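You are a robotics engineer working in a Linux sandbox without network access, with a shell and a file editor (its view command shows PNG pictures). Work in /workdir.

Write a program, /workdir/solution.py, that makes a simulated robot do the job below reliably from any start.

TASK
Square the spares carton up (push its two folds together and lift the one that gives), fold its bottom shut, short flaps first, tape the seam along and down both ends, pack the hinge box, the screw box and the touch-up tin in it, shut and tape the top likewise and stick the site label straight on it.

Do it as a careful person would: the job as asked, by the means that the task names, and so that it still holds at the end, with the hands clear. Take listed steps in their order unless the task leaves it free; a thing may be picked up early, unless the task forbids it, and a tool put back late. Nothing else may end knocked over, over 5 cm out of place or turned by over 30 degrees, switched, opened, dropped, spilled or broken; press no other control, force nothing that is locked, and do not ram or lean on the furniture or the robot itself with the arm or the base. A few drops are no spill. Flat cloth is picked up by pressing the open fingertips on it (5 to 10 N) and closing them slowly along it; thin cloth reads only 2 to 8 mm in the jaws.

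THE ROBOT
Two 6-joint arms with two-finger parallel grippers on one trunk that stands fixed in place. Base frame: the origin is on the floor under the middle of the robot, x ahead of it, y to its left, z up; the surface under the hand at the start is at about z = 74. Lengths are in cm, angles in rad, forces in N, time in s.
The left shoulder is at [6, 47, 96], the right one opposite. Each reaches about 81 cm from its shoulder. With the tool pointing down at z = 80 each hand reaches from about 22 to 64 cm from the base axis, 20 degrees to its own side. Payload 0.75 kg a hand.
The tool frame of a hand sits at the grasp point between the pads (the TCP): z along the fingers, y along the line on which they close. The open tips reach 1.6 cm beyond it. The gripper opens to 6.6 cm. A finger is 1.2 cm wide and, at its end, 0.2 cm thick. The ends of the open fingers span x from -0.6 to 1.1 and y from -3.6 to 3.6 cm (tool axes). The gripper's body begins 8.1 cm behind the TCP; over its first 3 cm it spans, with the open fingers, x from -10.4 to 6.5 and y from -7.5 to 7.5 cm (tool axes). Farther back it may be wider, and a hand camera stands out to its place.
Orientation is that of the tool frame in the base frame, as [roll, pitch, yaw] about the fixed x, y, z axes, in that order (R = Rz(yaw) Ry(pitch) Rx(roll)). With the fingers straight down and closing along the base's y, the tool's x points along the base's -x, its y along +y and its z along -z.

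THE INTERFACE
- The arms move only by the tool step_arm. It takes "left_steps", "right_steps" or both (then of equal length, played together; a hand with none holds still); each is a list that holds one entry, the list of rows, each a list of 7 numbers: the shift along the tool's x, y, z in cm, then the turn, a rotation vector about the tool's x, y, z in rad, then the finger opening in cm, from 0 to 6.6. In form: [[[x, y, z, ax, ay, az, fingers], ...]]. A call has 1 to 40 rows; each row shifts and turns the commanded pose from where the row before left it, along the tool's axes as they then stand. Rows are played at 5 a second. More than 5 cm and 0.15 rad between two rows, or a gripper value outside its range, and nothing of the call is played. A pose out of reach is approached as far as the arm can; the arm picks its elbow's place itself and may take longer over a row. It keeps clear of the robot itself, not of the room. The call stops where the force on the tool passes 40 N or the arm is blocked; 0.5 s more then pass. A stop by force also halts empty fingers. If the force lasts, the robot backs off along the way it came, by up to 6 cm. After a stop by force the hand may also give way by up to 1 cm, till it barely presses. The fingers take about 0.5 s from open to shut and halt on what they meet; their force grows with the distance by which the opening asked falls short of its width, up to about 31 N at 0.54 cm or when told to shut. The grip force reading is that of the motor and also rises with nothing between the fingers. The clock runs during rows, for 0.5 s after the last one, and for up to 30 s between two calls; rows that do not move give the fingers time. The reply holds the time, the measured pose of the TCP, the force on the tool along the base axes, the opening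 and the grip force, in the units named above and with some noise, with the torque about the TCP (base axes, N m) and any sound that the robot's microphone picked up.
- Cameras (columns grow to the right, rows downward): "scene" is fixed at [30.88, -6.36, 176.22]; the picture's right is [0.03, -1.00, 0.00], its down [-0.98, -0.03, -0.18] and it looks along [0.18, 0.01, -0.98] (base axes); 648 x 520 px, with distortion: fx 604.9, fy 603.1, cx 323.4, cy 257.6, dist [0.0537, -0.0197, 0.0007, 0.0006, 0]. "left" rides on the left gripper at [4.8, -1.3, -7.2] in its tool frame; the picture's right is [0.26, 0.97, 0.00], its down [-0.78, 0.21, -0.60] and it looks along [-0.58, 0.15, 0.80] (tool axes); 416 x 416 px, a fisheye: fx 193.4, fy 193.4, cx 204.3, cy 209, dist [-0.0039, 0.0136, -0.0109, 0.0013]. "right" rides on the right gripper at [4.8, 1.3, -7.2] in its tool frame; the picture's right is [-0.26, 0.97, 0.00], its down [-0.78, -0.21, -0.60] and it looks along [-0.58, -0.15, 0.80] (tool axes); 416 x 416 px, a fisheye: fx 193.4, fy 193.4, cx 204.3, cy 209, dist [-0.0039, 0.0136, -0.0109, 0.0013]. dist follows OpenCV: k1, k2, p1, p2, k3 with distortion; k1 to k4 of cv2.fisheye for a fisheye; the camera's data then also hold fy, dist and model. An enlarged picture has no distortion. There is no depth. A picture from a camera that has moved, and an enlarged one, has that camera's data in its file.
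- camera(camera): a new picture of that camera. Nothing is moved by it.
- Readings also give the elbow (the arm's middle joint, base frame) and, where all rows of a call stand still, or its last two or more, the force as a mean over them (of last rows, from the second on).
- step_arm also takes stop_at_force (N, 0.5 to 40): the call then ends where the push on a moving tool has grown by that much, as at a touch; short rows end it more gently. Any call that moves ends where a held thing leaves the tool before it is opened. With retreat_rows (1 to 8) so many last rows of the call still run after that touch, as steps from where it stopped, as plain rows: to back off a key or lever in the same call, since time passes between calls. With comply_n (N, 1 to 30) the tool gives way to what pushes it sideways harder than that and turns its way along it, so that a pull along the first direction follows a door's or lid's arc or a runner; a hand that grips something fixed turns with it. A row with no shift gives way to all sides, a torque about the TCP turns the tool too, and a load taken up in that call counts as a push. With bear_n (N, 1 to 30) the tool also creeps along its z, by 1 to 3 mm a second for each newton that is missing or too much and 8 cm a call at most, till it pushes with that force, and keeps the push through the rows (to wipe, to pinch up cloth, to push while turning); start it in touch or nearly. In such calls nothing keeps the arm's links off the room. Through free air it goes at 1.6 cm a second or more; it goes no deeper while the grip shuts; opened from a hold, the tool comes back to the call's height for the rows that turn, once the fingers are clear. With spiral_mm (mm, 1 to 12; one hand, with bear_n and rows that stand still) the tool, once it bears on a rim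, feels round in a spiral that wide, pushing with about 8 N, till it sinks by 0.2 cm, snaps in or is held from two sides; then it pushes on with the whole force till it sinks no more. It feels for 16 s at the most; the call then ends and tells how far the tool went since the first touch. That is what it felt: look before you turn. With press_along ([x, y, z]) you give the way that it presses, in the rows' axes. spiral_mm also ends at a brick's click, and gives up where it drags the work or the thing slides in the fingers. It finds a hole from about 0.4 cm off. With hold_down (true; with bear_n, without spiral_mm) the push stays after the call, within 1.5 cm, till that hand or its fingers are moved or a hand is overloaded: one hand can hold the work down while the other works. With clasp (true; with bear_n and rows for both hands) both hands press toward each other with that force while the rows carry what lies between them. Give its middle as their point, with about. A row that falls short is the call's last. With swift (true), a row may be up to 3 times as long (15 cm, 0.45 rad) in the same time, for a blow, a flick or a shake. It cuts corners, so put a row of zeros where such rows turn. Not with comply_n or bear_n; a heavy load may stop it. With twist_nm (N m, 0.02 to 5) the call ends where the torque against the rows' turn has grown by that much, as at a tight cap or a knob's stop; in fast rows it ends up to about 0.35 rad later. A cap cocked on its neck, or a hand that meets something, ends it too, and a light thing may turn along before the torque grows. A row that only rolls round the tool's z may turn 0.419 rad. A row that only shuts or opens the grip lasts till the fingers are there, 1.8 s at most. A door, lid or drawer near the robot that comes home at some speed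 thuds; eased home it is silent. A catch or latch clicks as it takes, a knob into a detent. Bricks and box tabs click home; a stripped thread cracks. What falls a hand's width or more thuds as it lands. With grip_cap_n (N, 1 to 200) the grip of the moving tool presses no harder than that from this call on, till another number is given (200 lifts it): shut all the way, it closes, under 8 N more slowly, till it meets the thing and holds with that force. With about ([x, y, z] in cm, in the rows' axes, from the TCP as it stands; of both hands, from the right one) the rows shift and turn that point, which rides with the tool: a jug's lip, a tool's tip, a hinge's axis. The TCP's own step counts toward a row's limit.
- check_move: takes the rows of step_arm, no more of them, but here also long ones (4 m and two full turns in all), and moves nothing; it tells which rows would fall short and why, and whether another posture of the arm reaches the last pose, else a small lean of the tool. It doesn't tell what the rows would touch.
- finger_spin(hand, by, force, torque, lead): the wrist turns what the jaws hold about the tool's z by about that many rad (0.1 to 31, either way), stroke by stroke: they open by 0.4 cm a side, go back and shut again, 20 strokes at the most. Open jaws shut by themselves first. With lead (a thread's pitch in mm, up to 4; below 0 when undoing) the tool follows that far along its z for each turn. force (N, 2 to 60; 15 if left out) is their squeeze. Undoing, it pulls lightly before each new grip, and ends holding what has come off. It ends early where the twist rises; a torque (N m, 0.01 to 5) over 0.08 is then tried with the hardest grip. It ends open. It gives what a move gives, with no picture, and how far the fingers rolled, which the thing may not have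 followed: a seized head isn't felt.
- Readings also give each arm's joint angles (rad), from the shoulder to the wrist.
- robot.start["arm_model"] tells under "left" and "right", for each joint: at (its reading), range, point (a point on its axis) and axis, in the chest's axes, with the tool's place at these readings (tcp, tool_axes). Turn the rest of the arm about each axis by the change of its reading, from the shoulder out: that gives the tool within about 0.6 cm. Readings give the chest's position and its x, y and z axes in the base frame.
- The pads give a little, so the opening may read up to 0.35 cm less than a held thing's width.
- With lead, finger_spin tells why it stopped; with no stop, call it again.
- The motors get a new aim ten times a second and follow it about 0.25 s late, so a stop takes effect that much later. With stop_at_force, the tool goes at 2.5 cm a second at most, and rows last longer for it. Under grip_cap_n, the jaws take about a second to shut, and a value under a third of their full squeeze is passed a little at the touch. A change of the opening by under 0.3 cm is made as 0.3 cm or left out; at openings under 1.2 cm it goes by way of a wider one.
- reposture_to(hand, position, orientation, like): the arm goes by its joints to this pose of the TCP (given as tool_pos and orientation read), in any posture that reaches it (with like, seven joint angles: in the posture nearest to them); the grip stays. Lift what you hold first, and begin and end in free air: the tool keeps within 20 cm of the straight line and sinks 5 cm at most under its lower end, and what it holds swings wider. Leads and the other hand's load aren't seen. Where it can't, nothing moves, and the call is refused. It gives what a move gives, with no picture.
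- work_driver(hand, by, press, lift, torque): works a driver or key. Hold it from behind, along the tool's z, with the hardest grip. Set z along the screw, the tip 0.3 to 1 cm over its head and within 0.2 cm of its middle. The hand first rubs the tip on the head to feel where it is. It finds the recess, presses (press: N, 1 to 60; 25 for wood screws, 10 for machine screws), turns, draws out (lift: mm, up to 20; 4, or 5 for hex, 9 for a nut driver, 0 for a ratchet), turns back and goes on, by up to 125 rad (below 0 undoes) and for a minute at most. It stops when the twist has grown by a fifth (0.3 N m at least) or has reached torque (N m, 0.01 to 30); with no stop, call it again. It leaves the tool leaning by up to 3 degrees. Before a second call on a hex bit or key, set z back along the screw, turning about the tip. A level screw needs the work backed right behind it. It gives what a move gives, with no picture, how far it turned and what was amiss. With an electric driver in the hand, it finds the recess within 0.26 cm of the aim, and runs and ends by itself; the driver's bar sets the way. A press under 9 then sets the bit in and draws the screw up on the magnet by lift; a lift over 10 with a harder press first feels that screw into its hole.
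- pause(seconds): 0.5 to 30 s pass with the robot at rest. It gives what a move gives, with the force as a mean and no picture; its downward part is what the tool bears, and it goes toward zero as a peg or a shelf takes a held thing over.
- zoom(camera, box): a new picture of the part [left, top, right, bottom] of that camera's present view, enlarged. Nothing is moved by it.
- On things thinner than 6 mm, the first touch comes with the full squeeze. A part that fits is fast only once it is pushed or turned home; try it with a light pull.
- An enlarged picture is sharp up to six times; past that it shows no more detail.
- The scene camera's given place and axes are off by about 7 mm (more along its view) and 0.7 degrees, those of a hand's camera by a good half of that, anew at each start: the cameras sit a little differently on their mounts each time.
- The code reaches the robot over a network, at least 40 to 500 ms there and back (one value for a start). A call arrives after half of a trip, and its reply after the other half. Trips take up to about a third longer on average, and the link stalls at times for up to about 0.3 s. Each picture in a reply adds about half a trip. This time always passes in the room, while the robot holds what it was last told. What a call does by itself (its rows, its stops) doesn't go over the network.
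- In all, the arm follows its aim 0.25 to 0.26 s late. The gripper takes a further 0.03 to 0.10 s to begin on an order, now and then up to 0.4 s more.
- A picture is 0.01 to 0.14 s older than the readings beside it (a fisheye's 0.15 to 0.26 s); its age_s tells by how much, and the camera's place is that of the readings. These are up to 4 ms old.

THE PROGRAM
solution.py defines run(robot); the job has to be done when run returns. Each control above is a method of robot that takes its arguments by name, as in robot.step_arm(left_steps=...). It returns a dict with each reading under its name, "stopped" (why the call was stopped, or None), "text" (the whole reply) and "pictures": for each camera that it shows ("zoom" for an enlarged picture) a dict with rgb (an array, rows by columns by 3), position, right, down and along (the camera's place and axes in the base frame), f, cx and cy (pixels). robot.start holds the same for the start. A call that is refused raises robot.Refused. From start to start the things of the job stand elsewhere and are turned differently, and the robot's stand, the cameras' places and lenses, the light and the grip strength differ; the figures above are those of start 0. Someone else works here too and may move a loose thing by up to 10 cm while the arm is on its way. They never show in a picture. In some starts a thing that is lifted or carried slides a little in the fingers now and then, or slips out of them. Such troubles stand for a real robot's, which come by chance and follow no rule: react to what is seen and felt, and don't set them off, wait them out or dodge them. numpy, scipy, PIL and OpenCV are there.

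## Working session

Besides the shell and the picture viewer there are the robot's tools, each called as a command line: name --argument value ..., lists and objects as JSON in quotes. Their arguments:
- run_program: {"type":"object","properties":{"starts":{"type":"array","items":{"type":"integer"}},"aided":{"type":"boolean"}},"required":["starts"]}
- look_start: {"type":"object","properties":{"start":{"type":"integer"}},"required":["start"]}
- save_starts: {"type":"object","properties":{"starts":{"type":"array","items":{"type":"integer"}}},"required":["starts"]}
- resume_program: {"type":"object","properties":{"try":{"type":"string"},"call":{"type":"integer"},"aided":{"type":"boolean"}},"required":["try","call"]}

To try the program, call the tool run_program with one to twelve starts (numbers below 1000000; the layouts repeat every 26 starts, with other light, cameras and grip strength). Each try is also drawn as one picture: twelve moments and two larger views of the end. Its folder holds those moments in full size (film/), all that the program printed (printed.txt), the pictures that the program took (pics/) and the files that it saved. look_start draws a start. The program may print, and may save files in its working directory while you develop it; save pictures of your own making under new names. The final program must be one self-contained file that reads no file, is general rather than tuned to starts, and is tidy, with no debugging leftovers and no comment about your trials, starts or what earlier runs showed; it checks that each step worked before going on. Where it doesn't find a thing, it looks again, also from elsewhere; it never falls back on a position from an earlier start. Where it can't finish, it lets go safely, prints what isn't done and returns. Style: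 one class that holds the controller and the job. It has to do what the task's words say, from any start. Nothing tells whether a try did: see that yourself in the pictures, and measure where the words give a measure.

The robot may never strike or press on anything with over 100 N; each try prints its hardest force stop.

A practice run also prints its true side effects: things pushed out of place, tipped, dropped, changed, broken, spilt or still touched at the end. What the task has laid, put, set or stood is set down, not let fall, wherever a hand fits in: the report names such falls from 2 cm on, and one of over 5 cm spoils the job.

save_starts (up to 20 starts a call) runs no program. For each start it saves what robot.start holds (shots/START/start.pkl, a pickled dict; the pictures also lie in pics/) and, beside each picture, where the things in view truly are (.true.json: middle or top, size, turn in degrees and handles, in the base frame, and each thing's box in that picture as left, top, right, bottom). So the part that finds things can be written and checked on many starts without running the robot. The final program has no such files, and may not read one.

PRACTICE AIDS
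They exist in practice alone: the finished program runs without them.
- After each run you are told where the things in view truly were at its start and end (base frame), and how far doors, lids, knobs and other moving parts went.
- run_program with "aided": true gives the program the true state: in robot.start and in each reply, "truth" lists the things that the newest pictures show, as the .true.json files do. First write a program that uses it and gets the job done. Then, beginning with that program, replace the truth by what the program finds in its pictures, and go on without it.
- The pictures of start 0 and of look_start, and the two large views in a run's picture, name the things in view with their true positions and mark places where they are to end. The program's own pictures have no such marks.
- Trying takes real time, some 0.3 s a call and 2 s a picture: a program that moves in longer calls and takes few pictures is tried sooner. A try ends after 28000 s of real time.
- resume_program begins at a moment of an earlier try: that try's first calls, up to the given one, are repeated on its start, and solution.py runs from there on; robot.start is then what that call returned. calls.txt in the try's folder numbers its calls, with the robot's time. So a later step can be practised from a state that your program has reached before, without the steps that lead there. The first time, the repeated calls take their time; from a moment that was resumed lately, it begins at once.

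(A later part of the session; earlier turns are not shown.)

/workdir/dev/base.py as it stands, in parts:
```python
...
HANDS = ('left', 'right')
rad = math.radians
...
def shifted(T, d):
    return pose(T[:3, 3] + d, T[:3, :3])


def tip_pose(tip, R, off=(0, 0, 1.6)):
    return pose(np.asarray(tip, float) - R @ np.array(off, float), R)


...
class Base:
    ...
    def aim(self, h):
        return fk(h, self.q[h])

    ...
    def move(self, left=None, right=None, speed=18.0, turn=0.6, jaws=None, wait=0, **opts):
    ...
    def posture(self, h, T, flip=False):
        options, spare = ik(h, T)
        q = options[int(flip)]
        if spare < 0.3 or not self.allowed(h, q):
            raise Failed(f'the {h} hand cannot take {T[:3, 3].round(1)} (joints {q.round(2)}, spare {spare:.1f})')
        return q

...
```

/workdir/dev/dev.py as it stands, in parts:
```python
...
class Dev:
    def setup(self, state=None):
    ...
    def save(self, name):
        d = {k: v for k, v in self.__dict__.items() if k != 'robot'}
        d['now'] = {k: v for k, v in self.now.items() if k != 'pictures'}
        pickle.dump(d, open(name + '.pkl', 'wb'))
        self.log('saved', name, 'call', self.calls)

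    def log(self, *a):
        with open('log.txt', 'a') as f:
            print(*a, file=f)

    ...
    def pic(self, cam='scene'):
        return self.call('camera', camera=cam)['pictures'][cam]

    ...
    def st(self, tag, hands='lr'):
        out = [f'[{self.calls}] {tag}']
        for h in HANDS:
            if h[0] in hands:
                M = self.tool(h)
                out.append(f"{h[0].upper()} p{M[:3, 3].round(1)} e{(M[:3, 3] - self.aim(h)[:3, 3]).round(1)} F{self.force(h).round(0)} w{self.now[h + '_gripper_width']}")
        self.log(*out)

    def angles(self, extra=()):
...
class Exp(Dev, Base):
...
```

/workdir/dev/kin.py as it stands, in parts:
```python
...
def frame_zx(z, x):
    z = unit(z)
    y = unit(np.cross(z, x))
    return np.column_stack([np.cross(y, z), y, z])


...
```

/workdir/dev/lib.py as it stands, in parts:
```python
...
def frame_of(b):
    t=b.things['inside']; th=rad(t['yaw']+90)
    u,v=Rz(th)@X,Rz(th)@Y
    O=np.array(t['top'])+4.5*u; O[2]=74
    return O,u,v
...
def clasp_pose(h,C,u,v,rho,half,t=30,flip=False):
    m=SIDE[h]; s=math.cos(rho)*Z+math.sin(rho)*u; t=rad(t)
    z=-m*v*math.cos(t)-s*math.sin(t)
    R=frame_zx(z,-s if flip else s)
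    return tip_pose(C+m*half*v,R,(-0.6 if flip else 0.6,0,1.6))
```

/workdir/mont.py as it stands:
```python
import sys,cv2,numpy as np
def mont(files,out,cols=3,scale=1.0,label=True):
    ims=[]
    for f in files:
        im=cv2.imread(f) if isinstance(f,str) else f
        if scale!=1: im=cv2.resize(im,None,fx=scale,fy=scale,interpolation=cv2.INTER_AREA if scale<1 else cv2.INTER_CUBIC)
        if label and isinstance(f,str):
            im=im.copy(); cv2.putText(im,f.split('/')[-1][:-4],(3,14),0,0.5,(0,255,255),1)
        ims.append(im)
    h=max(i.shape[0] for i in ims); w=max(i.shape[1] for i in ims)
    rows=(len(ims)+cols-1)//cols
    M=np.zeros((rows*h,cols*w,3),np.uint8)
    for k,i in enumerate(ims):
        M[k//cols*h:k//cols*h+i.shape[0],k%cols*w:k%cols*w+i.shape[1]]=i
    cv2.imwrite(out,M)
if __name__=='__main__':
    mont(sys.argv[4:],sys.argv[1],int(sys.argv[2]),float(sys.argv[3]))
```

```bash
cd /workdir/dev && cat kin.py base.py dev.py lib.py mk.py ../last.sh
```

```text
import math
import numpy as np
from scipy.spatial.transform import Rotation as Rot

SIDE = {'left': 1.0, 'right': -1.0}
UPPER, FORE, HAND, CRANK = 30.59, 30.0, 20.0, 0.1974
LIMITS = np.array([[-3.05, 3.05], [-1.815, 1.2217], [0.035, 3.106], [-3.054, 3.054], [-1.8326, 2.199], [-3.054, 3.054]])
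X, Y, Z = np.eye(3)


def unit(v):
    v = np.asarray(v, float)
    return v / np.linalg.norm(v)


def rot(axis, angle):
    return Rot.from_rotvec(unit(axis) * angle).as_matrix()


def rotvec(R):
    return Rot.from_matrix(R).as_rotvec()


def pose(p, R=None):
    T = np.eye(4)
    T[:3, 3] = p
    if R is not None:
        T[:3, :3] = R
    return T


def inv(T):
    return pose(-T[:3, :3].T @ T[:3, 3], T[:3, :3].T)


def app(T, P):
    return np.asarray(P, float) @ T[:3, :3].T + T[:3, 3]


def frame_zy(z, y):
    z = unit(z)
    x = unit(np.cross(y, z))
    return np.column_stack([x, np.cross(z, x), z])


def frame_zx(z, x):
    z = unit(z)
    y = unit(np.cross(z, x))
    return np.column_stack([np.cross(y, z), y, z])


def Rz(a):
    c, s = math.cos(a), math.sin(a)
    return np.array([[c, -s, 0], [s, c, 0], [0, 0, 1.0]])


def Ry(a):
    c, s = math.cos(a), math.sin(a)
    return np.array([[c, 0, s], [0, 1.0, 0], [-s, 0, c]])


def Rx(a):
    c, s = math.cos(a), math.sin(a)
    return np.array([[1.0, 0, 0], [0, c, -s], [0, s, c]])


def shoulder(hand):
    return np.array([6.0, 47.0 * SIDE[hand], 96.0])


def fk(hand, q, links=False):
    m = -SIDE[hand]
    R = Rz(m * q[0])
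    elbow = shoulder(hand) + R @ Ry(q[1] + CRANK) @ Z * UPPER
    R = R @ Ry(q[1] + q[2])
    wrist = elbow + R[:, 2] * FORE
    R = R @ Rz(m * q[3]) @ Ry(q[4]) @ Rz(m * q[5])
    T = pose(wrist + R[:, 2] * HAND, R)
    return (T, elbow, wrist) if links else T


def ik(hand, T):
    """Both wrist postures (elbow up) for a tool pose, and how far the wrist is inside the arm's reach."""
    m = -SIDE[hand]
    w = T[:3, 3] - T[:3, 2] * HAND - shoulder(hand)
    d = float(np.linalg.norm(w))
    spare = UPPER + FORE - d
    d = min(d, UPPER + FORE - 1e-6)
    head = math.atan2(w[1], w[0])
    lean = math.atan2(math.hypot(w[0], w[1]), w[2])
    a = math.acos(max(-1, min(1, (UPPER ** 2 + d * d - FORE ** 2) / (2 * UPPER * d))))
    b = math.acos(max(-1, min(1, (FORE ** 2 + d * d - UPPER ** 2) / (2 * FORE * d))))
    q1 = lean - a - CRANK
    W = (Rz(head) @ Ry(lean + b)).T @ T[:3, :3]
    bend = math.acos(max(-1, min(1, W[2, 2])))
    out = []
    for s in (1, -1):
        out.append(np.array([m * head, q1, lean + b - q1, m * math.atan2(s * W[1, 2], s * W[0, 2]), s * bend,
                             m * math.atan2(s * W[2, 1], -s * W[2, 0])]))
    return out, spare
import cv2
HANDS = ('left', 'right')
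rad = math.radians
LAG_UP = np.array([3, 8, 7, 5, 5, 6]) / 1000
LAG_DOWN = np.array([3, 6, 10, 5, 5, 6]) / 1000


class Failed(Exception):
    pass


def blend(A, B, t):
    R = A[:3, :3] @ Rot.from_rotvec(rotvec(A[:3, :3].T @ B[:3, :3]) * t).as_matrix()
    return pose(A[:3, 3] + t * (B[:3, 3] - A[:3, 3]), R)


def apart(A, B):
    return float(np.linalg.norm(B[:3, 3] - A[:3, 3])), float(np.linalg.norm(rotvec(A[:3, :3].T @ B[:3, :3])))


def shifted(T, d):
    return pose(T[:3, 3] + d, T[:3, :3])


def tip_pose(tip, R, off=(0, 0, 1.6)):
    return pose(np.asarray(tip, float) - R @ np.array(off, float), R)


def nearest_joints(hand, T, near):
    options, spare = ik(hand, T)
    for q in options:
        q[[3, 5]] += 2 * math.pi * np.round((near - q)[[3, 5]] / (2 * math.pi))
    return min(options, key=lambda q: np.abs(q - near).sum()), spare


class Base:
    def __init__(self, robot):
        self.robot = robot
        self.now = robot.start
        self.dq = {h: np.zeros(6) for h in HANDS}
        self.jaw = {h: 6.6 for h in HANDS}
        self.lag = {h: np.zeros(6) for h in HANDS}
        self.sent, self.q = {}, {}

    def begin(self):
        for h in HANDS:
            self.sent[h] = pose(self.read(h)[:3, 3], frame_zy(-Z, Y))
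            self.q[h] = self.joints(h)

    def call(self, name, **k):
        r = getattr(self.robot, name)(**k)
        if 'left_tool_pos' in r:
            self.now = r
        return r

    def read(self, h):
        return pose(self.now[h + '_tool_pos'], Rot.from_euler('xyz', self.now[h + '_orientation']).as_matrix())

    def motors(self, h):
        rough = np.delete(self.now[h + '_joint angles'], 2)
        return nearest_joints(h, self.read(h), rough)[0] if abs(rough[4]) > 0.1 and rough[2] > 0.3 else rough

    def joints(self, h):
        return self.motors(h) + self.dq[h]

    def tool(self, h):
        return fk(h, self.joints(h))

    def aim(self, h):
        return fk(h, self.q[h])

    def force(self, h):
        return np.array(self.now[h + '_force'])

    def allowed(self, h, q, margin=0.03):
        m = q - self.dq[h]
        return bool(np.all(m > LIMITS[:, 0] + margin) and np.all(m < LIMITS[:, 1] - margin))

    def solve(self, h, T, near):
        q, spare = nearest_joints(h, T, near)
        if spare < 0.3 or not self.allowed(h, q):
            raise Failed(f'the {h} hand cannot reach {T[:3, 3].round(1)} (joints {q.round(2)}, spare {spare:.1f})')
        return q

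    def plan(self, keys, speed, turn):
        """Joint paths through key poses (straight lines) or key joint sets, one entry a row, for both hands in step."""
        paths = {h: [self.q[h]] for h in keys}
        for i in range(max(len(k) for k in keys.values())):
            goals = {h: k[min(i, len(k) - 1)] for h, k in keys.items()}
            n = 1
            while True:
                part, worst = {}, 0.0
                for h, goal in goals.items():
                    q0 = paths[h][-1]
                    qs, A = [q0], fk(h, q0)
                    for j in range(1, n + 1):
                        qs.append(q0 + (goal - q0) * j / n if goal.ndim == 1 else self.solve(h, blend(A, goal, j / n), qs[-1]))
                    part[h] = qs[1:]
                    for a, b in zip(qs, qs[1:]):
                        d, r = apart(fk(h, a), fk(h, b))
                        worst = max(worst, d / min(speed / 5, 3.8), r / min(turn / 5, 0.115), np.abs(b - a).max() / 0.2)
                if worst <= 1.001:
                    break
                if n > 300:
                    raise Failed('a path runs through a singular posture')
                n = max(n + 1, math.ceil(n * worst))
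            for h in keys:
                paths[h] += part[h]
        return paths

    def order(self, h, q, step):
        """The pose to ask for so that the arm comes to rest at the true joint angles q."""
        self.lag[h] = np.clip(self.lag[h] + step / 0.003, -1, 1)
        down = LAG_DOWN.copy()
        down[1] += 0.028 * max(0.0, math.sin(q[1] + CRANK + 0.1))
        return fk(h, q - self.dq[h] + self.lag[h] * np.where(self.lag[h] > 0, LAG_UP, down))

    def move(self, left=None, right=None, speed=18.0, turn=0.6, jaws=None, wait=0, **opts):
        keys = {h: ([k] if isinstance(k, np.ndarray) else list(k)) for h, k in zip(HANDS, (left, right)) if k is not None}
        for h in jaws or {}:
            keys.setdefault(h, [self.q[h]])
        paths = self.plan(keys, speed, turn)
        self.jaw.update(jaws or {})
        for p in paths.values():
            p += [p[-1]] * wait
        total = len(next(iter(paths.values()))) - 1
        for first in range(0, total, 40):
            last = min(total, first + 40)
            args, orders = {}, {}
            for h, p in paths.items():
                orders[h] = [self.sent[h]] + [self.order(h, p[i + 1], p[i + 1] - p[i]) for i in range(first, last)]
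                rows = []
                for i in range(1, len(orders[h])):
                    d, r = apart(orders[h][i - 1], orders[h][i])
                    orders[h][i] = blend(orders[h][i - 1], orders[h][i], 1 / max(1, d / 4.95, r / 0.149))
                    D = inv(orders[h][i - 1]) @ orders[h][i]
                    rows.append([*map(float, D[:3, 3]), *map(float, rotvec(D[:3, :3])), float(self.jaw[h])])
                args[h + '_steps'] = [rows]
            r = self.call('step_arm', **args, **opts)
            if r['stopped']:
                self.resync(r['stopped'], orders)
                return r['stopped']
            for h, p in paths.items():
                self.sent[h], self.q[h] = orders[h][-1], p[last]
        return None

    def resync(self, why, orders):
        for h in HANDS:
            M = self.read(h)
            if 'now the measured one' in why:
                self.sent[h] = M
            elif h in orders:
                fine = [blend(A, B, t) for A, B in zip(orders[h], orders[h][1:]) for t in np.linspace(0, 1, 11)]
                self.sent[h] = min(fine, key=lambda T: np.dot(apart(T, M), (1, 3)))
            else:
                continue
            self.q[h] = self.joints(h)

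    def goto(self, h, T, **k):
        return self.move(**{h: T}, **k)

    def posture(self, h, T, flip=False):
        options, spare = ik(h, T)
        q = options[int(flip)]
        if spare < 0.3 or not self.allowed(h, q):
            raise Failed(f'the {h} hand cannot take {T[:3, 3].round(1)} (joints {q.round(2)}, spare {spare:.1f})')
        return q

    def grip(self, h, width, wait=2, **k):
        return self.move(jaws={h: width}, wait=wait, **k)
import pickle, json, os, time
np.set_printoptions(precision=2, suppress=True, linewidth=200)


def clean(pic):
    return {k: v for k, v in pic.items() if k != 'rgb'}


class Dev:
    def setup(self, state=None):
        self.calls = 0
        self.things = {}
        if state:
            self.__dict__.update(pickle.load(open(state, 'rb')))
        else:
            self.scene0 = clean(self.robot.start['pictures']['scene'])
            self.note(self.robot.start)
        return self

    def save(self, name):
        d = {k: v for k, v in self.__dict__.items() if k != 'robot'}
        d['now'] = {k: v for k, v in self.now.items() if k != 'pictures'}
        pickle.dump(d, open(name + '.pkl', 'wb'))
        self.log('saved', name, 'call', self.calls)

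    def log(self, *a):
        with open('log.txt', 'a') as f:
            print(*a, file=f)

    def note(self, r):
        for t in r.get('truth', []):
            self.things[t['name'].replace('spares carton ', '')] = dict(t, call=self.calls)

    def call(self, name, **k):
        r = super().call(name, **k)
        self.calls += 1
        self.note(r)
        if name in ('camera', 'zoom'):
            for cam, p in r['pictures'].items():
                os.makedirs('dump', exist_ok=True)
                pickle.dump(dict(pic=p, cam=cam, src=k['camera'], now={a: v for a, v in self.now.items() if a != 'pictures'}, things=self.things, dq=self.dq),
                            open(f'dump/{self.calls:04d}_{cam}.pkl', 'wb'))
        else:
            extra = [l for l in r['text'].split('\n') if not l.startswith(('left_', 'right_', 'time', 'chest', 'left joints', 'right joints', 'stops so far'))]
            if extra:
                self.log('  NOTE', self.calls, ' | '.join(extra)[:260])
        return r

    def pic(self, cam='scene'):
        return self.call('camera', camera=cam)['pictures'][cam]

    def zoom_at(self, P, size):
        p = self.scene0
        d = np.asarray(P, float) - p['position']
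        z = d @ p['along']
        u, v = p['cx'] + p['f'] * (d @ p['right']) / z, p['cy'] + p['f'] * (d @ p['down']) / z
        r = size / 2 * p['f'] / z
        box = [max(0, u - r * 1.24), max(0, v - r), min(647, u + r * 1.24), min(519, v + r)]
        return self.call('zoom', camera='scene', box=[int(b) for b in box])['pictures']['zoom']

    def st(self, tag, hands='lr'):
        out = [f'[{self.calls}] {tag}']
        for h in HANDS:
            if h[0] in hands:
                M = self.tool(h)
                out.append(f"{h[0].upper()} p{M[:3, 3].round(1)} e{(M[:3, 3] - self.aim(h)[:3, 3]).round(1)} F{self.force(h).round(0)} w{self.now[h + '_gripper_width']}")
        self.log(*out)

    def angles(self, extra=()):
        ab = lambda n: ''.join(w[0] for w in n.split())
        new = {n: t for n, t in self.things.items() if t['call'] == self.calls}
        s = ' '.join(f"{ab(n)}={t['now']:.1f}" for n, t in sorted(new.items(), key=lambda x: x[0].split()[::-1]) if 'now' in t)
        for n, t in new.items():
            if n in ('spares carton', 'inside') + tuple(extra) or 'tape' in n and 'gun' not in n:
                s += f" | {n} {t.get('centre', t.get('top'))} y{t.get('yaw')} t{t.get('tilt')}"
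        self.log('     ', s)


class Exp(Dev, Base):
    pass


DQ26 = {'right': np.radians([-1.66, -.11, .08, 4.9, -.76, -.33]), 'left': np.radians([-.39, -.4, -.2, 1.42, 1.3, 2.61])}
DOWN = frame_zy(-Z, Y)
def tilted(h, p, tilt, close):
    """tool pointing down, leaning `tilt` away from the shoulder; jaws close along heading `close`"""
    d=np.r_[(np.asarray(p)-shoulder(h))[:2],0]; d=unit(d)
    return frame_zy(-Z*math.cos(tilt)+d*math.sin(tilt), Rz(close)@X)
def frame_of(b):
    t=b.things['inside']; th=rad(t['yaw']+90)
    u,v=Rz(th)@X,Rz(th)@Y
    O=np.array(t['top'])+4.5*u; O[2]=74
    return O,u,v
ROLLER=np.array([14.3,-4.8,0.2])
def gun_at(p,a,d):
    """gun pose with the roller centre at p, handle at angle a from the travel direction d"""
    return tip_pose(p,frame_zx(-np.cross(d,Z),-(math.cos(a)*d+math.sin(a)*Z)),ROLLER)
def clasp_pose(h,C,u,v,rho,half,t=30,flip=False):
    m=SIDE[h]; s=math.cos(rho)*Z+math.sin(rho)*u; t=rad(t)
    z=-m*v*math.cos(t)-s*math.sin(t)
    R=frame_zx(z,-s if flip else s)
    return tip_pose(C+m*half*v,R,(-0.6 if flip else 0.6,0,1.6))
import sys
src=''.join(open('/workdir/dev/'+f).read()+'\n\n' for f in sys.argv[1:])
open('/workdir/solution.py','w').write(src)
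compile(src,'solution.py','exec')
#!/bin/bash
# usage: last.sh [cols scale first count] : log of newest run + montage /tmp/a.png
d=$(ls -dt /workdir/runs/* | head -1); echo $d
cut -c1-200 $d/log.txt | tail -${5:-60}; grep -A12 Traceback $d/printed.txt
python3 /workdir/mont.py /tmp/a.png ${1:-4} ${2:-0.7} $(ls $d/pics/*.png | grep -v '/000_' | tail -n +${3:-1} | head -${4:-12})
```

```bash
cd /workdir/dev && for f in e7 e8 e9 e10 e12 e13 e14; do echo "#### $f"; cat $f.py; done; ls ../runs; cat viz.py calib2.py
```

```text
#### e7
def run(robot):
    b=Exp(robot).setup('/workdir/runs/010_start26/s1.pkl')
    b.sent['right']=shifted(b.sent['right'],-1.9*Z)
    aL,aR=rad(20),rad(28)
    O,u,v=frame_of(b)
    P=lambda a,c,w:O+a*u+c*v+w*Z
    def RL(a): return frame_zx(-Z*math.cos(a)-v*math.sin(a), -v)
    def RR(a): return frame_zx(-Z*math.cos(a)+v*math.sin(a), v)
    def left(vv,w,a,uu=0): return tip_pose(P(uu,vv,w),RL(a),(-0.6,0,1.6))
    def right(vv,w,a): return tip_pose(P(0,vv,w),RR(a),(-0.6,0,1.6))
    b.move(left=b.posture('left',left(14,8,aL)),right=b.posture('right',right(-31.5,8,aR)),jaws={'right':4,'left':4})
    b.move(left=left(13.6,2,aL),right=right(-31.5,2,aR))
    b.move(left=left(13.6,-0.6,aL),right=right(-31.5,-0.5,aR),speed=3); b.st('down')
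    b.move(left=left(12.6,-0.6,aL,-0.8),right=right(-31.5,1,aR),speed=3); b.st('down')
    for w in (0.3,0.5,0.7,0.9):
        b.log('--- w',w)
        b.move(right=right(-31,w,aR),speed=3)
        b.move(right=right(-25.5,w,aR),speed=3); b.st('push'); b.pic('right'); b.angles()
        b.move(right=right(-25.5,w+1.5,aR),speed=3); b.st('lift'); b.pic('left'); b.angles()
        if b.things['left wall']['now']>5: break
        b.move(right=[right(-25.5,w,aR),right(-31,w,aR),right(-31,2,aR)],speed=5)
    b.save('s2')
#### e8
def run(robot):
    b=Exp(robot).setup('/workdir/runs/014_start26/s2.pkl')
    O,u,v=frame_of(b)
    P=lambda a,c,w:O+a*u+c*v+w*Z
    def RL(a): return frame_zx(-Z*math.cos(a)-v*math.sin(a), -v)
    def RR(a): return frame_zx(-Z*math.cos(a)+v*math.sin(a), v)
    def left(vv,w,a,uu=0): return tip_pose(P(uu,vv,w),RL(a),(-0.6,0,1.6))
    def right(vv,w,a): return tip_pose(P(0,vv,w),RR(a),(0.6,0,1.6))
    def arc(ph,sq,dn,a):
        f=rad(ph); return right(-12-17*math.cos(f)+sq,0.4+17*math.sin(f)-dn,rad(a))
    b.move(right=arc(12,0.8,0,28),speed=4); b.st('12'); b.pic('right'); b.angles()
    b.move(right=arc(25,0.3,0.3,28),left=left(13.0,-0.2,rad(40)),speed=4); b.st('25'); b.pic('right'); b.angles()
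    for ph in (45,60,75,90):
        b.move(right=arc(ph,0.0,0.8,28),speed=5); b.st(f'{ph}'); b.pic('left' if ph%30 else 'right'); b.angles()
    b.save('s3')
    b.goto('right',shifted(b.aim('right'),-6*v),speed=2); b.st('released'); b.pic(); b.angles()
    b.call('pause',seconds=10); b.pic(); b.angles()
#### e9
def run(robot):
    b=Exp(robot).setup('/workdir/runs/010_start26/s1.pkl')
    b.sent['right']=shifted(b.sent['right'],-1.9*Z)
    def view(cam_at,target,up):
        # put the fisheye's optical axis through target
        Rc=np.column_stack([[-0.26,0.97,0.0],[-0.78,-0.21,-0.60],[-0.58,-0.15,0.80]]); Rc=Rot.from_matrix(Rc).as_matrix()
        z=unit(np.array(target)-cam_at); W=frame_zy(z,up)
        R=W@Rc.T
        return pose(np.array(cam_at)-R@np.array([4.8,1.3,-7.2]),R)
    for c,t,dn in (([56,-52,98],[56,-53,77],-X),([63,-51,94],[62,-52,77],-X),([60,-38,92],[61,-51,77],Y),([55,-66,92],[61,-51,77],-Y),([45,-54,98],[45,-54,77],-X)):
        best=None
        for d in (dn,-dn,np.cross(Z,dn),-np.cross(Z,dn)):
            for fl in (False,):
                try:
                    T=view(np.array(c,float),t,d); q=b.posture('right',T,fl)
                    cost=np.abs(q-b.q['right']).sum()
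                    if best is None or cost<best[0]: best=(cost,q)
                except Failed as e: pass
        if best is None: b.log('none',c); continue
        b.move(right=shifted(b.aim('right'),(100-b.aim('right')[2,3])*Z*0.3))
        b.move(right=best[1],wait=2); b.st('view','r'); b.pic('right')
        b.call('zoom',camera='right',box=[128,128,288,288])
#### e10
def run(robot):
    b=Exp(robot).setup('/workdir/runs/017_start26/s2.pkl')
    H=pose([-5.1,1.4,3.3],Ry(rad(39))@DOWN.T)
    d=-X; y=-22
    G=lambda x,z,a: gun_at([x,y,z],rad(a),d)@inv(H)
    def look(tag,hand=False):
        b.st(tag,'r'); b.zoom_at([44,y,78],36); g=b.things['red tape gun']
        b.log('    gun',g['centre'],g['yaw'],g['tilt'],'pred',(b.tool('right')@H)[:3,3].round(1),[ (n,t) for n,t in b.things.items() if 'tape' in n and 'gun' not in n], b.things['inside']['top'])
    b.move(left=shifted(b.aim('left'),5*Z)); RL=tilted('left',[40,0,74],rad(30),0)
    b.move(left=[tip_pose([42,1,80],RL),tip_pose([42,1,74.6],RL)],right=G(52,84,70),speed=8); look('over')
    b.save('s2')
    b.move(right=G(52,76.6,70),speed=4); look('down')
    for x in (46,38):
        b.move(right=G(x,76.6,70),speed=5); look('roll')
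    b.save('s3')
    b.move(right=G(36,83,70),speed=5); look('up')
    b.move(right=G(35,84,130),speed=5); look('tilt')
    b.move(right=G(30,88,130),speed=5); look('away')
#### e12
def run(robot):
    b=Exp(robot).setup(); b.begin()
    def probe(h,keys):
        T=b.sent[h]; rows=[]
        for K in keys:
            D=inv(T)@K; T=K
            rows.append([*map(float,D[:3,3]),*map(float,rotvec(D[:3,:3])),6.6])
        r=robot.check_move(**{h+'_steps':[rows]})
        return r['text'].replace('\n',' | ')[:330]
    for x in (10,16,20,22,24,26,28):
        b.log('down x',x,probe('left',[pose([x,10,105],DOWN),pose([x,10,70],DOWN)]))
    for z in (74,78,82,86,90,94):
        R=frame_zx(X,Z)
        b.log('horiz z',z,probe('left',[pose([45,20,100],Rz(rad(-90))@DOWN),pose([55,10,100],frame_zx(X,Z)),pose([55,10,z],R),pose([22,10,z],R)]))
    for z in (78,82,86,90,94):
        R=frame_zx(-Y,Z)
        b.log('side z',z,probe('left',[pose([40,0,100],Rz(rad(-90))@DOWN),pose([40,-5,100],R),pose([40,-5,z],R),pose([10,-5,z],R)]))
    for y in (10,0):
        b.log('hands',probe('left',[pose([33,-12,100],DOWN)]))
        break
#### e13
def run(robot):
    b=Exp(robot).setup('/workdir/runs/015_start26/s3.pkl')
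    O,u,v=frame_of(b)
    def look(tag,cam='scene'): b.st(tag); b.pic(cam); b.angles()
    b.move(right=shifted(b.aim('right'),-0.3*v),left=shifted(b.aim('left'),2*v+1*Z),speed=3)
    b.move(left=shifted(b.aim('left'),3*v-2*u+8*Z)); b.pic()
    O,u,v=frame_of(b); C=O+8.9*Z
    b.move(left=[clasp_pose('left',C,u,v,rad(-45),15),clasp_pose('left',C,u,v,rad(-45),12.8)],jaws={'left':6.6}); look('left at'); b.log(b.q)
    b.move(right=[clasp_pose('right',C+4*Z,u,v,rad(-20),12.6,45),clasp_pose('right',C,u,v,rad(-45),12.4)],jaws={'right':6.6},speed=6); look('right at')
    both=lambda C,rho,half:{h:clasp_pose(h,C,u,v,rad(rho),half) for h in HANDS}
    def path(*ks): return {h:[k[h] for k in ks] for h in HANDS}
    b.move(**both(C,-45,11.2),speed=4); look('squeezed')
    b.save('s4')
    C2=np.array([41,-7,74.])
    b.move(**path(both(C+7*Z,-45,11.2),both(C2+18*Z,-20,11.2),both(C2+18*Z,15,11.2),both(C2+17*Z,45,11.2)),speed=10); look('turned'); b.log(b.q)
    b.save('s5')
    b.move(**both(C2+13.8*Z,45,11.2),speed=5); look('down')
    b.move(**both(C2+13.8*Z,45,15),speed=5); look('released')
    b.save('s6')
#### e14
def run(robot):
    b=Exp(robot).setup('/workdir/runs/015_start26/s3.pkl')
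    def look(tag,cam='right'): b.st(tag,'r'); b.pic(cam); b.angles()
    b.move(right=shifted(b.aim('right'),-0.3*Y),left=shifted(b.aim('left'),2*Y+1*Z),speed=3)
    b.move(left=shifted(b.aim('left'),14*Y-4*X+16*Z)); b.pic()
    O,u,v=frame_of(b)
    def RR(a): return frame_zx(-Z*math.cos(a)+v*math.sin(a), v)
    def arc(ph,a=28,dn=0.3):
        f=rad(ph); return tip_pose(O+(-12-(17-dn)*math.cos(f))*v+(0.4+(17-dn)*math.sin(f))*Z,RR(rad(a)),(0.6,0,1.6))
    cur=90
    for over,back in ((105,(95,85,75,65)),(120,(110,100,90,80))):
        b.move(right=[arc(a) for a in np.linspace(cur,over,5)],speed=6); look(f'over {over}')
        for a in back:
            b.move(right=arc(a,dn=0.1),speed=6); look(f'back {a}')
        cur=back[-1]
    b.pic(); b.angles(); b.save('s4')
003_start1
003_start11
003_start6
003_start8
004_start1
005_start3
006_start3
007_start0
007_start26
008_start1
008_start10
009_start26
010_start26
011_start26
012_start26
013_start26
014_start26
015_start26
016_start26
017_start26
018_start26
019_start26
020_start26
021_start26
022_start26
from kin import *
import cv2,pickle,glob,sys
sys.path.insert(0,'/workdir')
from mont import mont
np.set_printoptions(precision=2,suppress=True,linewidth=200)
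def camT(p): return pose(p['position'],Rot.from_matrix(np.column_stack([p['right'],p['down'],p['along']])).as_matrix())
def project(p,P,T=None):
    d=app(inv(camT(p) if T is None else T),np.atleast_2d(P))
    f,fy=p['f'],p.get('fy',p['f'])
    if p.get('model')=='fisheye':
        r=np.hypot(d[:,0],d[:,1])+1e-9; th=np.arctan2(r,d[:,2]); k=p['dist']
        s=th*(1+k[0]*th**2+k[1]*th**4+k[2]*th**6+k[3]*th**8)/r
        x,y=d[:,0]*s,d[:,1]*s
    else:
        x,y=d[:,0]/d[:,2],d[:,1]/d[:,2]
        if 'dist' in p:
            k1,k2,p1,p2,k3=p['dist']; r2=x*x+y*y; s=1+k1*r2+k2*r2**2+k3*r2**3
            x,y=x*s+2*p1*x*y+p2*(r2+2*x*x),y*s+p1*(r2+2*y*y)+2*p2*x*y
    return np.column_stack([p['cx']+f*x,p['cy']+fy*y])
def meas(s,h): return pose(s[h+'_tool_pos'],Rot.from_euler('xyz',s[h+'_orientation']).as_matrix())
def load(f): return pickle.load(open(f,'rb'))
def bgr(p): return np.ascontiguousarray(p['rgb'][...,::-1])
def rectify(p,T,xr,yr,res,Tc=None):
    xs=np.arange(xr[0],xr[1],1/res); ys=np.arange(yr[0],yr[1],1/res)
    gx,gy=np.meshgrid(xs,ys); P=app(T,np.stack([gx.ravel(),gy.ravel(),0*gx.ravel()],1))
    uv=project(p,P,Tc).astype(np.float32).reshape(*gx.shape,2)
    return cv2.remap(bgr(p),uv[...,0],uv[...,1],cv2.INTER_CUBIC)
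def grid(im,xr,yr,res,step=2):
    ov=im.copy()
    for x in np.arange(math.ceil(xr[0]/step)*step,xr[1],step):
        u=int((x-xr[0])*res); cv2.line(ov,(u,0),(u,im.shape[0]),(0,255,0),1); cv2.putText(im,f'{x:g}',(u+1,10),0,0.35,(0,255,255),1)
    for y in np.arange(math.ceil(yr[0]/step)*step,yr[1],step):
        v=int((y-yr[0])*res); cv2.line(ov,(0,v),(im.shape[1],v),(0,255,0),1); cv2.putText(im,f'{y:g}',(0,v-1),0,0.35,(0,255,255),1)
    return cv2.addWeighted(im,0.8,ov,0.2,0)
from calib import *
def carton_feature(p):
    im=cv2.GaussianBlur(p['rgb'].astype(np.float32),(0,0),0.6)+3
    return im
def torque(h,q):
    T,e,w=fk(h,q,True); S=shoulder(h); m=-SIDE[h]
    R1=Rz(m*q[0]); R3=R1@Ry(q[1]+q[2]); R4=R3@Rz(m*q[3])
    ax=[Z*m,R1[:,1],R1[:,1],R3[:,2]*m,R4[:,1],T[:3,2]*m]; pt=[S,S,e,w,w,w]
    ms=[(0.8,S+0.7*(e-S),1),(0.6,e+0.55*(w-e),2),(0.7,app(T,[-1,0,-11]),5)]
    return np.array([sum(np.cross(c-pt[j],-Z*9.81*mm)@ax[j] for mm,c,k in ms if k>=j) for j in range(6)])/100
def bundle(ds,O,flex=False,show=None):
    P=[];N=[]
    for a,b,n in outline():
        for t in np.linspace(0,1,int(np.linalg.norm(b-a)/0.7)): P.append(a+t*(b-a)); N.append(n)
    P0=np.array(P); P=app(O,P0); N=np.array(N)@O[:3,:3].T; D=np.cross(N,Z)
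    h=ds[0]['cam']; V=[]
    for d in ds:
        M=meas(d['now'],h); q=np.delete(d['now'][h+'_joint angles'],2); q=min(ik(h,M)[0],key=lambda a:abs(a-q).sum())
        V.append((d['pic'],q,inv(M)@camT(d['pic']),carton_feature(d['pic']),torque(h,q)))
    def cam(v,x): return fk(h,v[1]+x[:6]+x[12:18]*v[4])@v[2]@pose(x[6:9],Rot.from_rotvec(x[9:12]).as_matrix())
    x=np.zeros(22); sd=np.r_[[0.05]*6,[0.3]*3,[0.006]*3,[0.02 if flex else 1e-6]*6,[0.1]*4]
    N0=N@O[:3,:3]; G=np.stack([abs(N0[:,0]),N0[:,1]>0.5,N0[:,1]<-0.5],1)
    def pts(x): return P+(G@x[18:21])[:,None]*N+x[21]*Z
    for R in (24,16,10,6,3,2,2):
        obs=[]
        for v in V:
            p=v[0]; T=cam(v,x); uv=project(p,pts(x),T); t=project(p,pts(x)+0.1*D,T)-uv; n=np.column_stack([t[:,1],-t[:,0]]); n/=np.linalg.norm(n,axis=1)[:,None]
            n*=np.sign(((project(p,pts(x)+0.1*N,T)-uv)*n).sum(1))[:,None]
            im=v[3]; c=project(p,app(O,[[a,b,1] for a in (-9,0,9) for b in (-20,-12,0,6)]),T).astype(int).clip(0,415); c=im[c[:,1],c[:,0]]; c=np.median(c[c.sum(1)>250],0)
            ch=im/im.sum(2,keepdims=True); F=np.exp(-((ch-c/c.sum())**2).sum(2)/0.07**2)*np.minimum(1,im.sum(2)/c.sum()/0.85)
            s=np.arange(-R-3,R+3.01,0.25); Q=uv[:,None]+s[None,:,None]*n[:,None]
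            f=map_coordinates(F,[Q[...,1],Q[...,0]],order=1); l=map_coordinates(im.mean(2),[Q[...,1],Q[...,0]],order=1)
            g=(f[:,8:-16]-f[:,16:-8])*(l[:,24:]>55)*(f[:,:-24]>0.6)
            k=g.argmax(1); ok=(g.max(1)>0.3)&(np.hypot(*(uv-[p['cx'],p['cy']]).T)<190)
            obs.append((ok,(uv+s[12:-12][k][:,None]*n)[ok],n[ok]))
        def res(x): return np.concatenate([((project(v[0],pts(x)[ok],cam(v,x))-q)*n).sum(1) for v,(ok,q,n) in zip(V,obs)])
        w=np.ones(len(res(x)))
        for it in range(3):
            r=least_squares(lambda x:np.r_[res(x)*w,x/sd*2],x,x_scale=sd,max_nfev=3); x=r.x
            w=1/np.sqrt(1+(res(x)/max(0.6,R/6))**2)
    e=res(x); print(h,'n',len(e),'med',np.median(abs(e)).round(3),'dq',np.degrees(x[:6]),'mount',x[6:9],np.degrees(x[9:12]),'flex',x[12:18]*1000,'shape',x[18:])
    if show is not None:
        for v in V:
            im=bgr(v[0])
            for a in project(v[0],pts(x),cam(v,x)): im[int(round(np.clip(a[1],0,415))),int(round(np.clip(a[0],0,415)))]=(0,255,0)
            show.append(im)
    return x
if __name__=='__main__':
  show=[]
  for run,h in (('007_start26','right'),('007_start26','left'),('007_start0','left')):
    ds=[load(f) for f in sorted(glob.glob(f'../runs/{run}/dump/*{h}.pkl'))]
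    bundle(ds,pose([50,-11.5,74]),False,show); bundle(ds,pose([50,-11.5,74]),True)
  mont(show[:24:3],'/tmp/a.png',4,1)
```

View /workdir/start0/pics/000_scene.png

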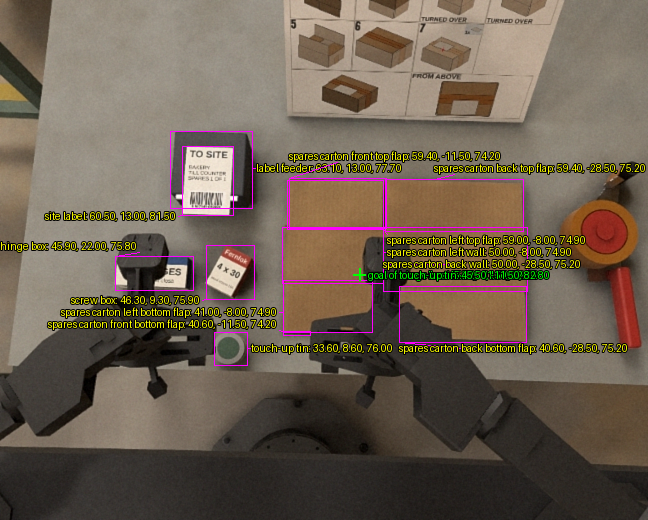

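```bash
cd /workdir/dev && cat > e15.py <<'EOF'
def run(robot):
    b=Exp(robot).setup('/workdir/runs/015_start26/s3.pkl')
    def look(tag,cam='right'): b.st(tag,'r'); b.pic(cam); b.angles()
    b.move(right=shifted(b.aim('right'),-0.3*Y),left=shifted(b.aim('left'),2*Y+1*Z),speed=3)
    b.move(left=shifted(b.aim('left'),18*Y-4*X+20*Z)); b.pic()
    O,u,v=frame_of(b)
    def RR(a): return frame_zx(-Z*math.cos(a)+v*math.sin(a), v)
    def arc(ph,a=28,r=16.7,out=0):
        f=rad(ph); n=-math.sin(f)*v-math.cos(f)*Z
        return tip_pose(O+(-12-r*math.cos(f))*v+(0.4+r*math.sin(f))*Z+out*n,RR(rad(a)),(0.6,0,1.6))
    b.move(right=[arc(a) for a in np.linspace(90,120,5)],speed=6); look('over 120')
    b.move(right=[arc(a,out=0.2) for a in np.linspace(120,140,4)],speed=6); look('over 140')
    b.save('s4')
    b.move(right=[arc(a,r=15,out=0.6) for a in np.linspace(135,120,3)],speed=6); look('back 120')
    for a in (105,90,75,60):
        b.move(right=arc(a,r=15,out=0.6,a=45),speed=6); look(f'back {a}')
    b.pic(); b.angles(); b.save('s5')
EOF
python3 mk.py kin.py base.py dev.py lib.py e15.py
```

```text
(no output)
```

resume_program --try "015_start26" --call 43 --aided true

```text
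start 26: the program ran to its end; ended at 86 s after 18 calls; force stops 0; side effects: none; picture: runs/023_start26/film.png
truly, at the start (base frame, cm): spares carton middle [50.0, -11.5, 74.2], turned -90.0 degrees; hinge box middle [45.9, 22.0, 75.8], turned -91.0 degrees; spares carton inside top [45.5, -11.5, 82.8], turned -90.0 degrees; screw box middle [46.3, 9.3, 75.9], turned -115.0 degrees; touch-up tin middle [33.6, 8.6, 76.0], turned -113.0 degrees; site label middle [60.5, 13.0, 81.5], turned -90.0 degrees; spares carton back bottom flap middle [40.6, -28.5, 75.2], turned to 0.0 degrees (shut 90.0, open 0.0); spares carton back wall middle [50.0, -28.5, 75.2], turned to 178.0 degrees (shut 90.0, open 0.0); spares carton front bottom flap middle [40.6, -11.5, 74.2], turned to 0.0 degrees (shut 90.0, open 0.0); spares carton left bottom flap middle [41.0, -8.0, 74.9], turned to 0.0 degrees (shut 90.0, open 0.0); spares carton left wall middle [50.0, -8.0, 74.9], turned to 2.0 degrees (shut 90.0, open 0.0); spares carton back top flap middle [59.4, -28.5, 75.2], turned to 0.0 degrees (shut 90.0, open 0.0); spares carton front top flap middle [59.4, -11.5, 74.2], turned to 0.0 degrees (shut 90.0, open 0.0); spares carton left top flap middle [59.0, -8.0, 74.9], turned to 0.0 degrees (shut 90.0, open 0.0); label feeder middle [63.1, 13.0, 77.7], turned -90.0 degrees; red tape gun middle [50.9, -53.3, 76.9], turned 5.0 degrees
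truly, at the end (base frame, cm): spares carton middle [45.9, -8.8, 74.2], turned -99.0 degrees; hinge box middle [53.9, 36.2, 75.8], turned -90.0 degrees; screw box middle [43.2, 39.1, 75.9], turned -115.0 degrees; site label middle [60.5, 13.0, 81.5], turned -90.0 degrees; spares carton right wall middle [43.6, -22.8, 82.6], turned to 76.1 degrees (shut 90.0, open 0.0); spares carton right top flap middle [52.5, -24.3, 82.6], turned to -0.0 degrees (shut 90.0, open 0.0); spares carton right bottom flap middle [34.8, -21.4, 82.6], turned to -0.0 degrees (shut 90.0, open 0.0); spares carton back wall middle [45.2, -12.8, 91.1], turned to 103.9 degrees (shut 90.0, open 0.0); spares carton back top flap middle [54.5, -14.3, 91.2], turned to -1.3 degrees (shut 90.0, open 0.0); spares carton back bottom flap middle [36.0, -11.3, 91.1], turned to 0.0 degrees (shut 90.0, open 0.0); spares carton left bottom flap middle [38.6, 2.6, 82.7], turned to 0.0 degrees (shut 90.0, open 0.0); spares carton front top flap middle [55.2, -10.3, 74.2], turned to 0.1 degrees (shut 90.0, open 0.0); spares carton front bottom flap middle [36.6, -7.3, 74.2], turned to 0.9 degrees (shut 90.0, open 0.0); red tape gun middle [50.9, -53.3, 76.9], turned 5.0 degrees; spares carton left wall middle [47.5, 1.2, 82.7], turned to 76.1 degrees (shut 90.0, open 0.0); label feeder middle [63.1, 13.0, 77.7], turned -90.0 degrees
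truly, parts that move: spares carton back bottom flap turns from 90 (shut) to 0 (open) degrees: 0 at the start, 0 to 0 on the way, 0 at the end; spares carton back wall turns from 90 (shut) to 0 (open) degrees: 178 at the start, 45 to 178 on the way, 103.9 at the end; spares carton front bottom flap turns from 90 (shut) to 0 (open) degrees: 0 at the start, 0 to 0.9 on the way, 0.9 at the end; spares carton left bottom flap turns from 90 (shut) to 0 (open) degrees: 0 at the start, 0 to 0 on the way, 0 at the end; spares carton left wall turns from 90 (shut) to 0 (open) degrees: 2 at the start, 2 to 135 on the way, 76.1 at the end; spares carton back top flap turns from 90 (shut) to 0 (open) degrees: 0 at the start, -13.6 to 0 on the way, -1.3 at the end; spares carton front top flap turns from 90 (shut) to 0 (open) degrees: 0 at the start, 0 to 0.2 on the way, 0.1 at the end; spares carton left top flap turns from 90 (shut) to 0 (open) degrees: 0 at the start, 0 to 19.9 on the way, 5.9 at the end
```

```bash
cd /workdir && ./last.sh 4 0.7
```

```text
/workdir/runs/023_start26
[47] over 120 R p[ 45.1 -12.9  90. ] e[0.1 0.1 0. ] F[-3. -3.  3.] w4.0
      bbf=0.0 fbf=0.1 lbf=0.0 rbf=-0.0 btf=0.0 ftf=0.2 ltf=3.4 rtf=-0.0 bw=60.6 lw=119.4 rw=119.4 | spares carton [46.2, -7.6, 74.2] y-98.0 t0
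[49] over 140 R p[ 46.2 -10.3  87.2] e[ 0.7 -1.5  0.8] F[-22. -26.  20.] w3.89
      bbf=0.0 fbf=0.4 lbf=0.0 rbf=-0.0 btf=-13.6 ftf=0.2 ltf=19.9 rtf=-0.0 bw=45.0 lw=135.0 rw=135.0 | spares carton [46.4, -8.3, 74.3] y-98.0 t1 | inside [41.9, -7.7, 83.0] y-98.0 tNone
saved s4 call 50
[51] back 120 R p[ 44.7 -14.6  88.7] e[-0.1 -0.2 -0.1] F[ 6.  4. -2.] w4.0
      bbf=0.0 fbf=0.9 lbf=0.0 rbf=-0.0 btf=-1.3 ftf=0.1 ltf=5.9 rtf=-0.0 bw=59.8 lw=120.2 rw=120.2 | spares carton [45.9, -8.8, 74.2] y-99.0 t0
[53] back 105 R p[ 44.4 -18.4  89.7] e[ 0.1 -0.1 -0.1] F[ 6.  3. -3.] w4.0
      bbf=0.0 fbf=0.9 lbf=0.0 rbf=-0.0 btf=-1.3 ftf=0.1 ltf=5.9 rtf=-0.0 bw=74.4 lw=105.6 rw=105.6 | spares carton [45.9, -8.8, 74.2] y-99.0 t0
[55] back 90 R p[ 43.8 -22.3  90. ] e[-0.  -0.1 -0.1] F[ 6.  2. -3.] w4.0
      bbf=0.0 fbf=0.9 lbf=0.0 rbf=-0.0 btf=-1.3 ftf=0.1 ltf=5.9 rtf=-0.0 bw=89.0 lw=91.0 rw=91.0 | spares carton [45.9, -8.8, 74.2] y-99.0 t0
[57] back 75 R p[ 43.4 -26.2  89.4] e[ 0.1 -0.2 -0. ] F[ 5.  2. -3.] w4.0
      bbf=0.0 fbf=0.9 lbf=0.0 rbf=-0.0 btf=-1.3 ftf=0.1 ltf=5.9 rtf=-0.0 bw=102.9 lw=77.1 rw=77.1 | spares carton [45.9, -8.8, 74.2] y-99.0 t0
[59] back 60 R p[ 42.9 -29.5  87.7] e[-0.1  0.  -0.1] F[ 0. -0.  2.] w4.0
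      bbf=0.0 fbf=0.9 lbf=0.0 rbf=-0.0 btf=-1.3 ftf=0.1 rtf=-0.0 bw=103.9 lw=76.1 rw=76.1 | spares carton [45.9, -8.8, 74.2] y-99.0 t0
      bbf=0.0 fbf=0.9 lbf=0.0 rbf=-0.0 btf=-1.3 ftf=0.1 rtf=-0.0 bw=103.9 lw=76.1 rw=76.1 | spares carton [45.9, -8.8, 74.2] y-99.0 t0
saved s5 call 61
```

View /tmp/a.png

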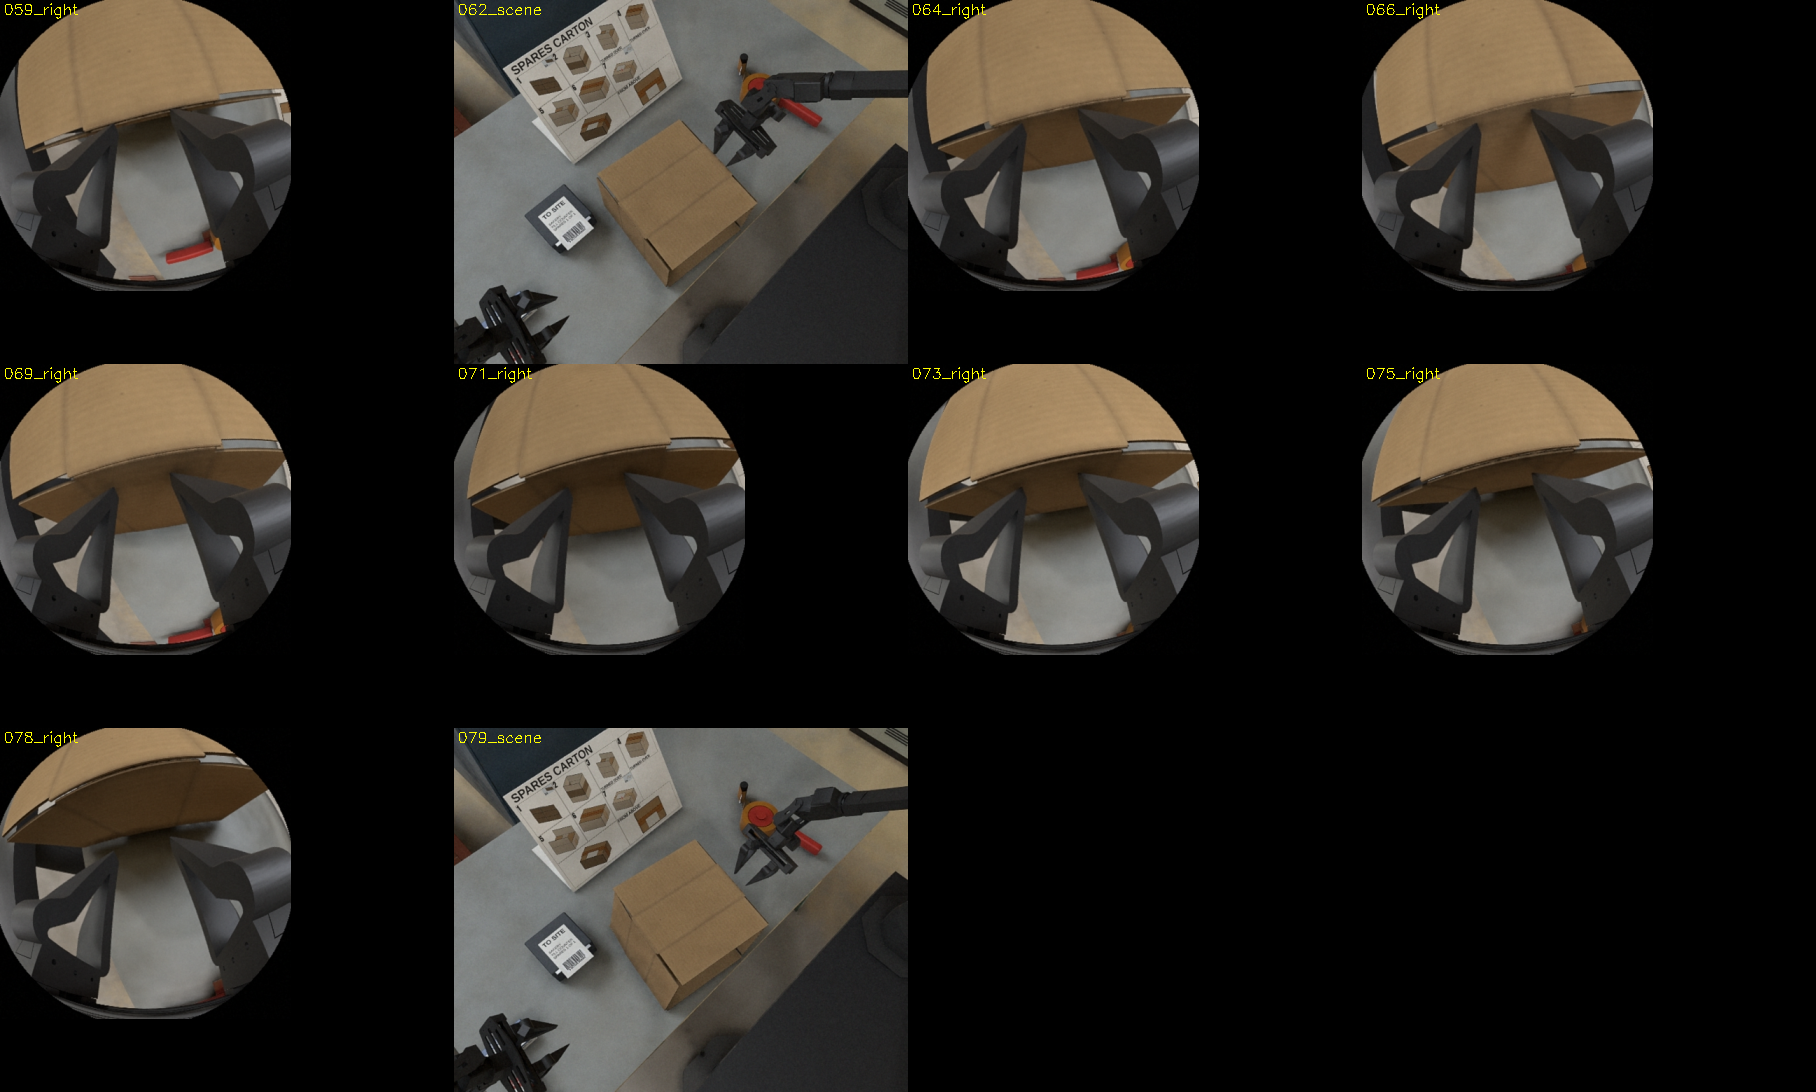

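```bash
cd /workdir
cd dev && cat > e16.py <<'EOF'
def run(robot):
    b=Exp(robot).setup('/workdir/runs/023_start26/s5.pkl')
    O,u,v=frame_of(b); O=np.array([45.9,-8.8,74])
    def look(tag,cam='scene'): b.st(tag); b.pic(cam); b.angles()
    C=O+8.7*Z-2*v
    both=lambda C,rho,half,u=u,v=v:{h:clasp_pose(h,C,u,v,rad(rho),half) for h in HANDS}
    def path(*ks): return {h:[k[h] for k in ks] for h in HANDS}
    b.move(right=shifted(b.aim('right'),-3*v+3*Z))
    k=both(C+6*Z,-45,18)
    b.move(**{h:b.posture(h,k[h]) for h in HANDS},jaws={h:6.6 for h in HANDS})
    b.move(**both(C,-45,15)); look('beside')
    b.move(**both(C,-45,12.4),speed=4); look('touch')
    b.move(**both(C,-45,11.2),speed=4); look('squeezed')
    b.save('s6')
    C2=np.array([41,-9,74.])
    b.move(**path(both(C+7*Z,-45,11.2),both(C2+18*Z,-20,11.2,X,Y),both(C2+18*Z,15,11.2,X,Y),both(C2+17*Z,45,11.2,X,Y)),speed=10); look('turned'); b.log(b.q)
    b.save('s7')
    b.move(**both(C2+13.8*Z,45,11.2,X,Y),speed=5); look('down')
    b.move(**both(C2+13.8*Z,45,15,X,Y),speed=5); look('released')
    b.save('s8')
EOF
python3 mk.py kin.py base.py dev.py lib.py e16.py
```

```text
(no output)
```

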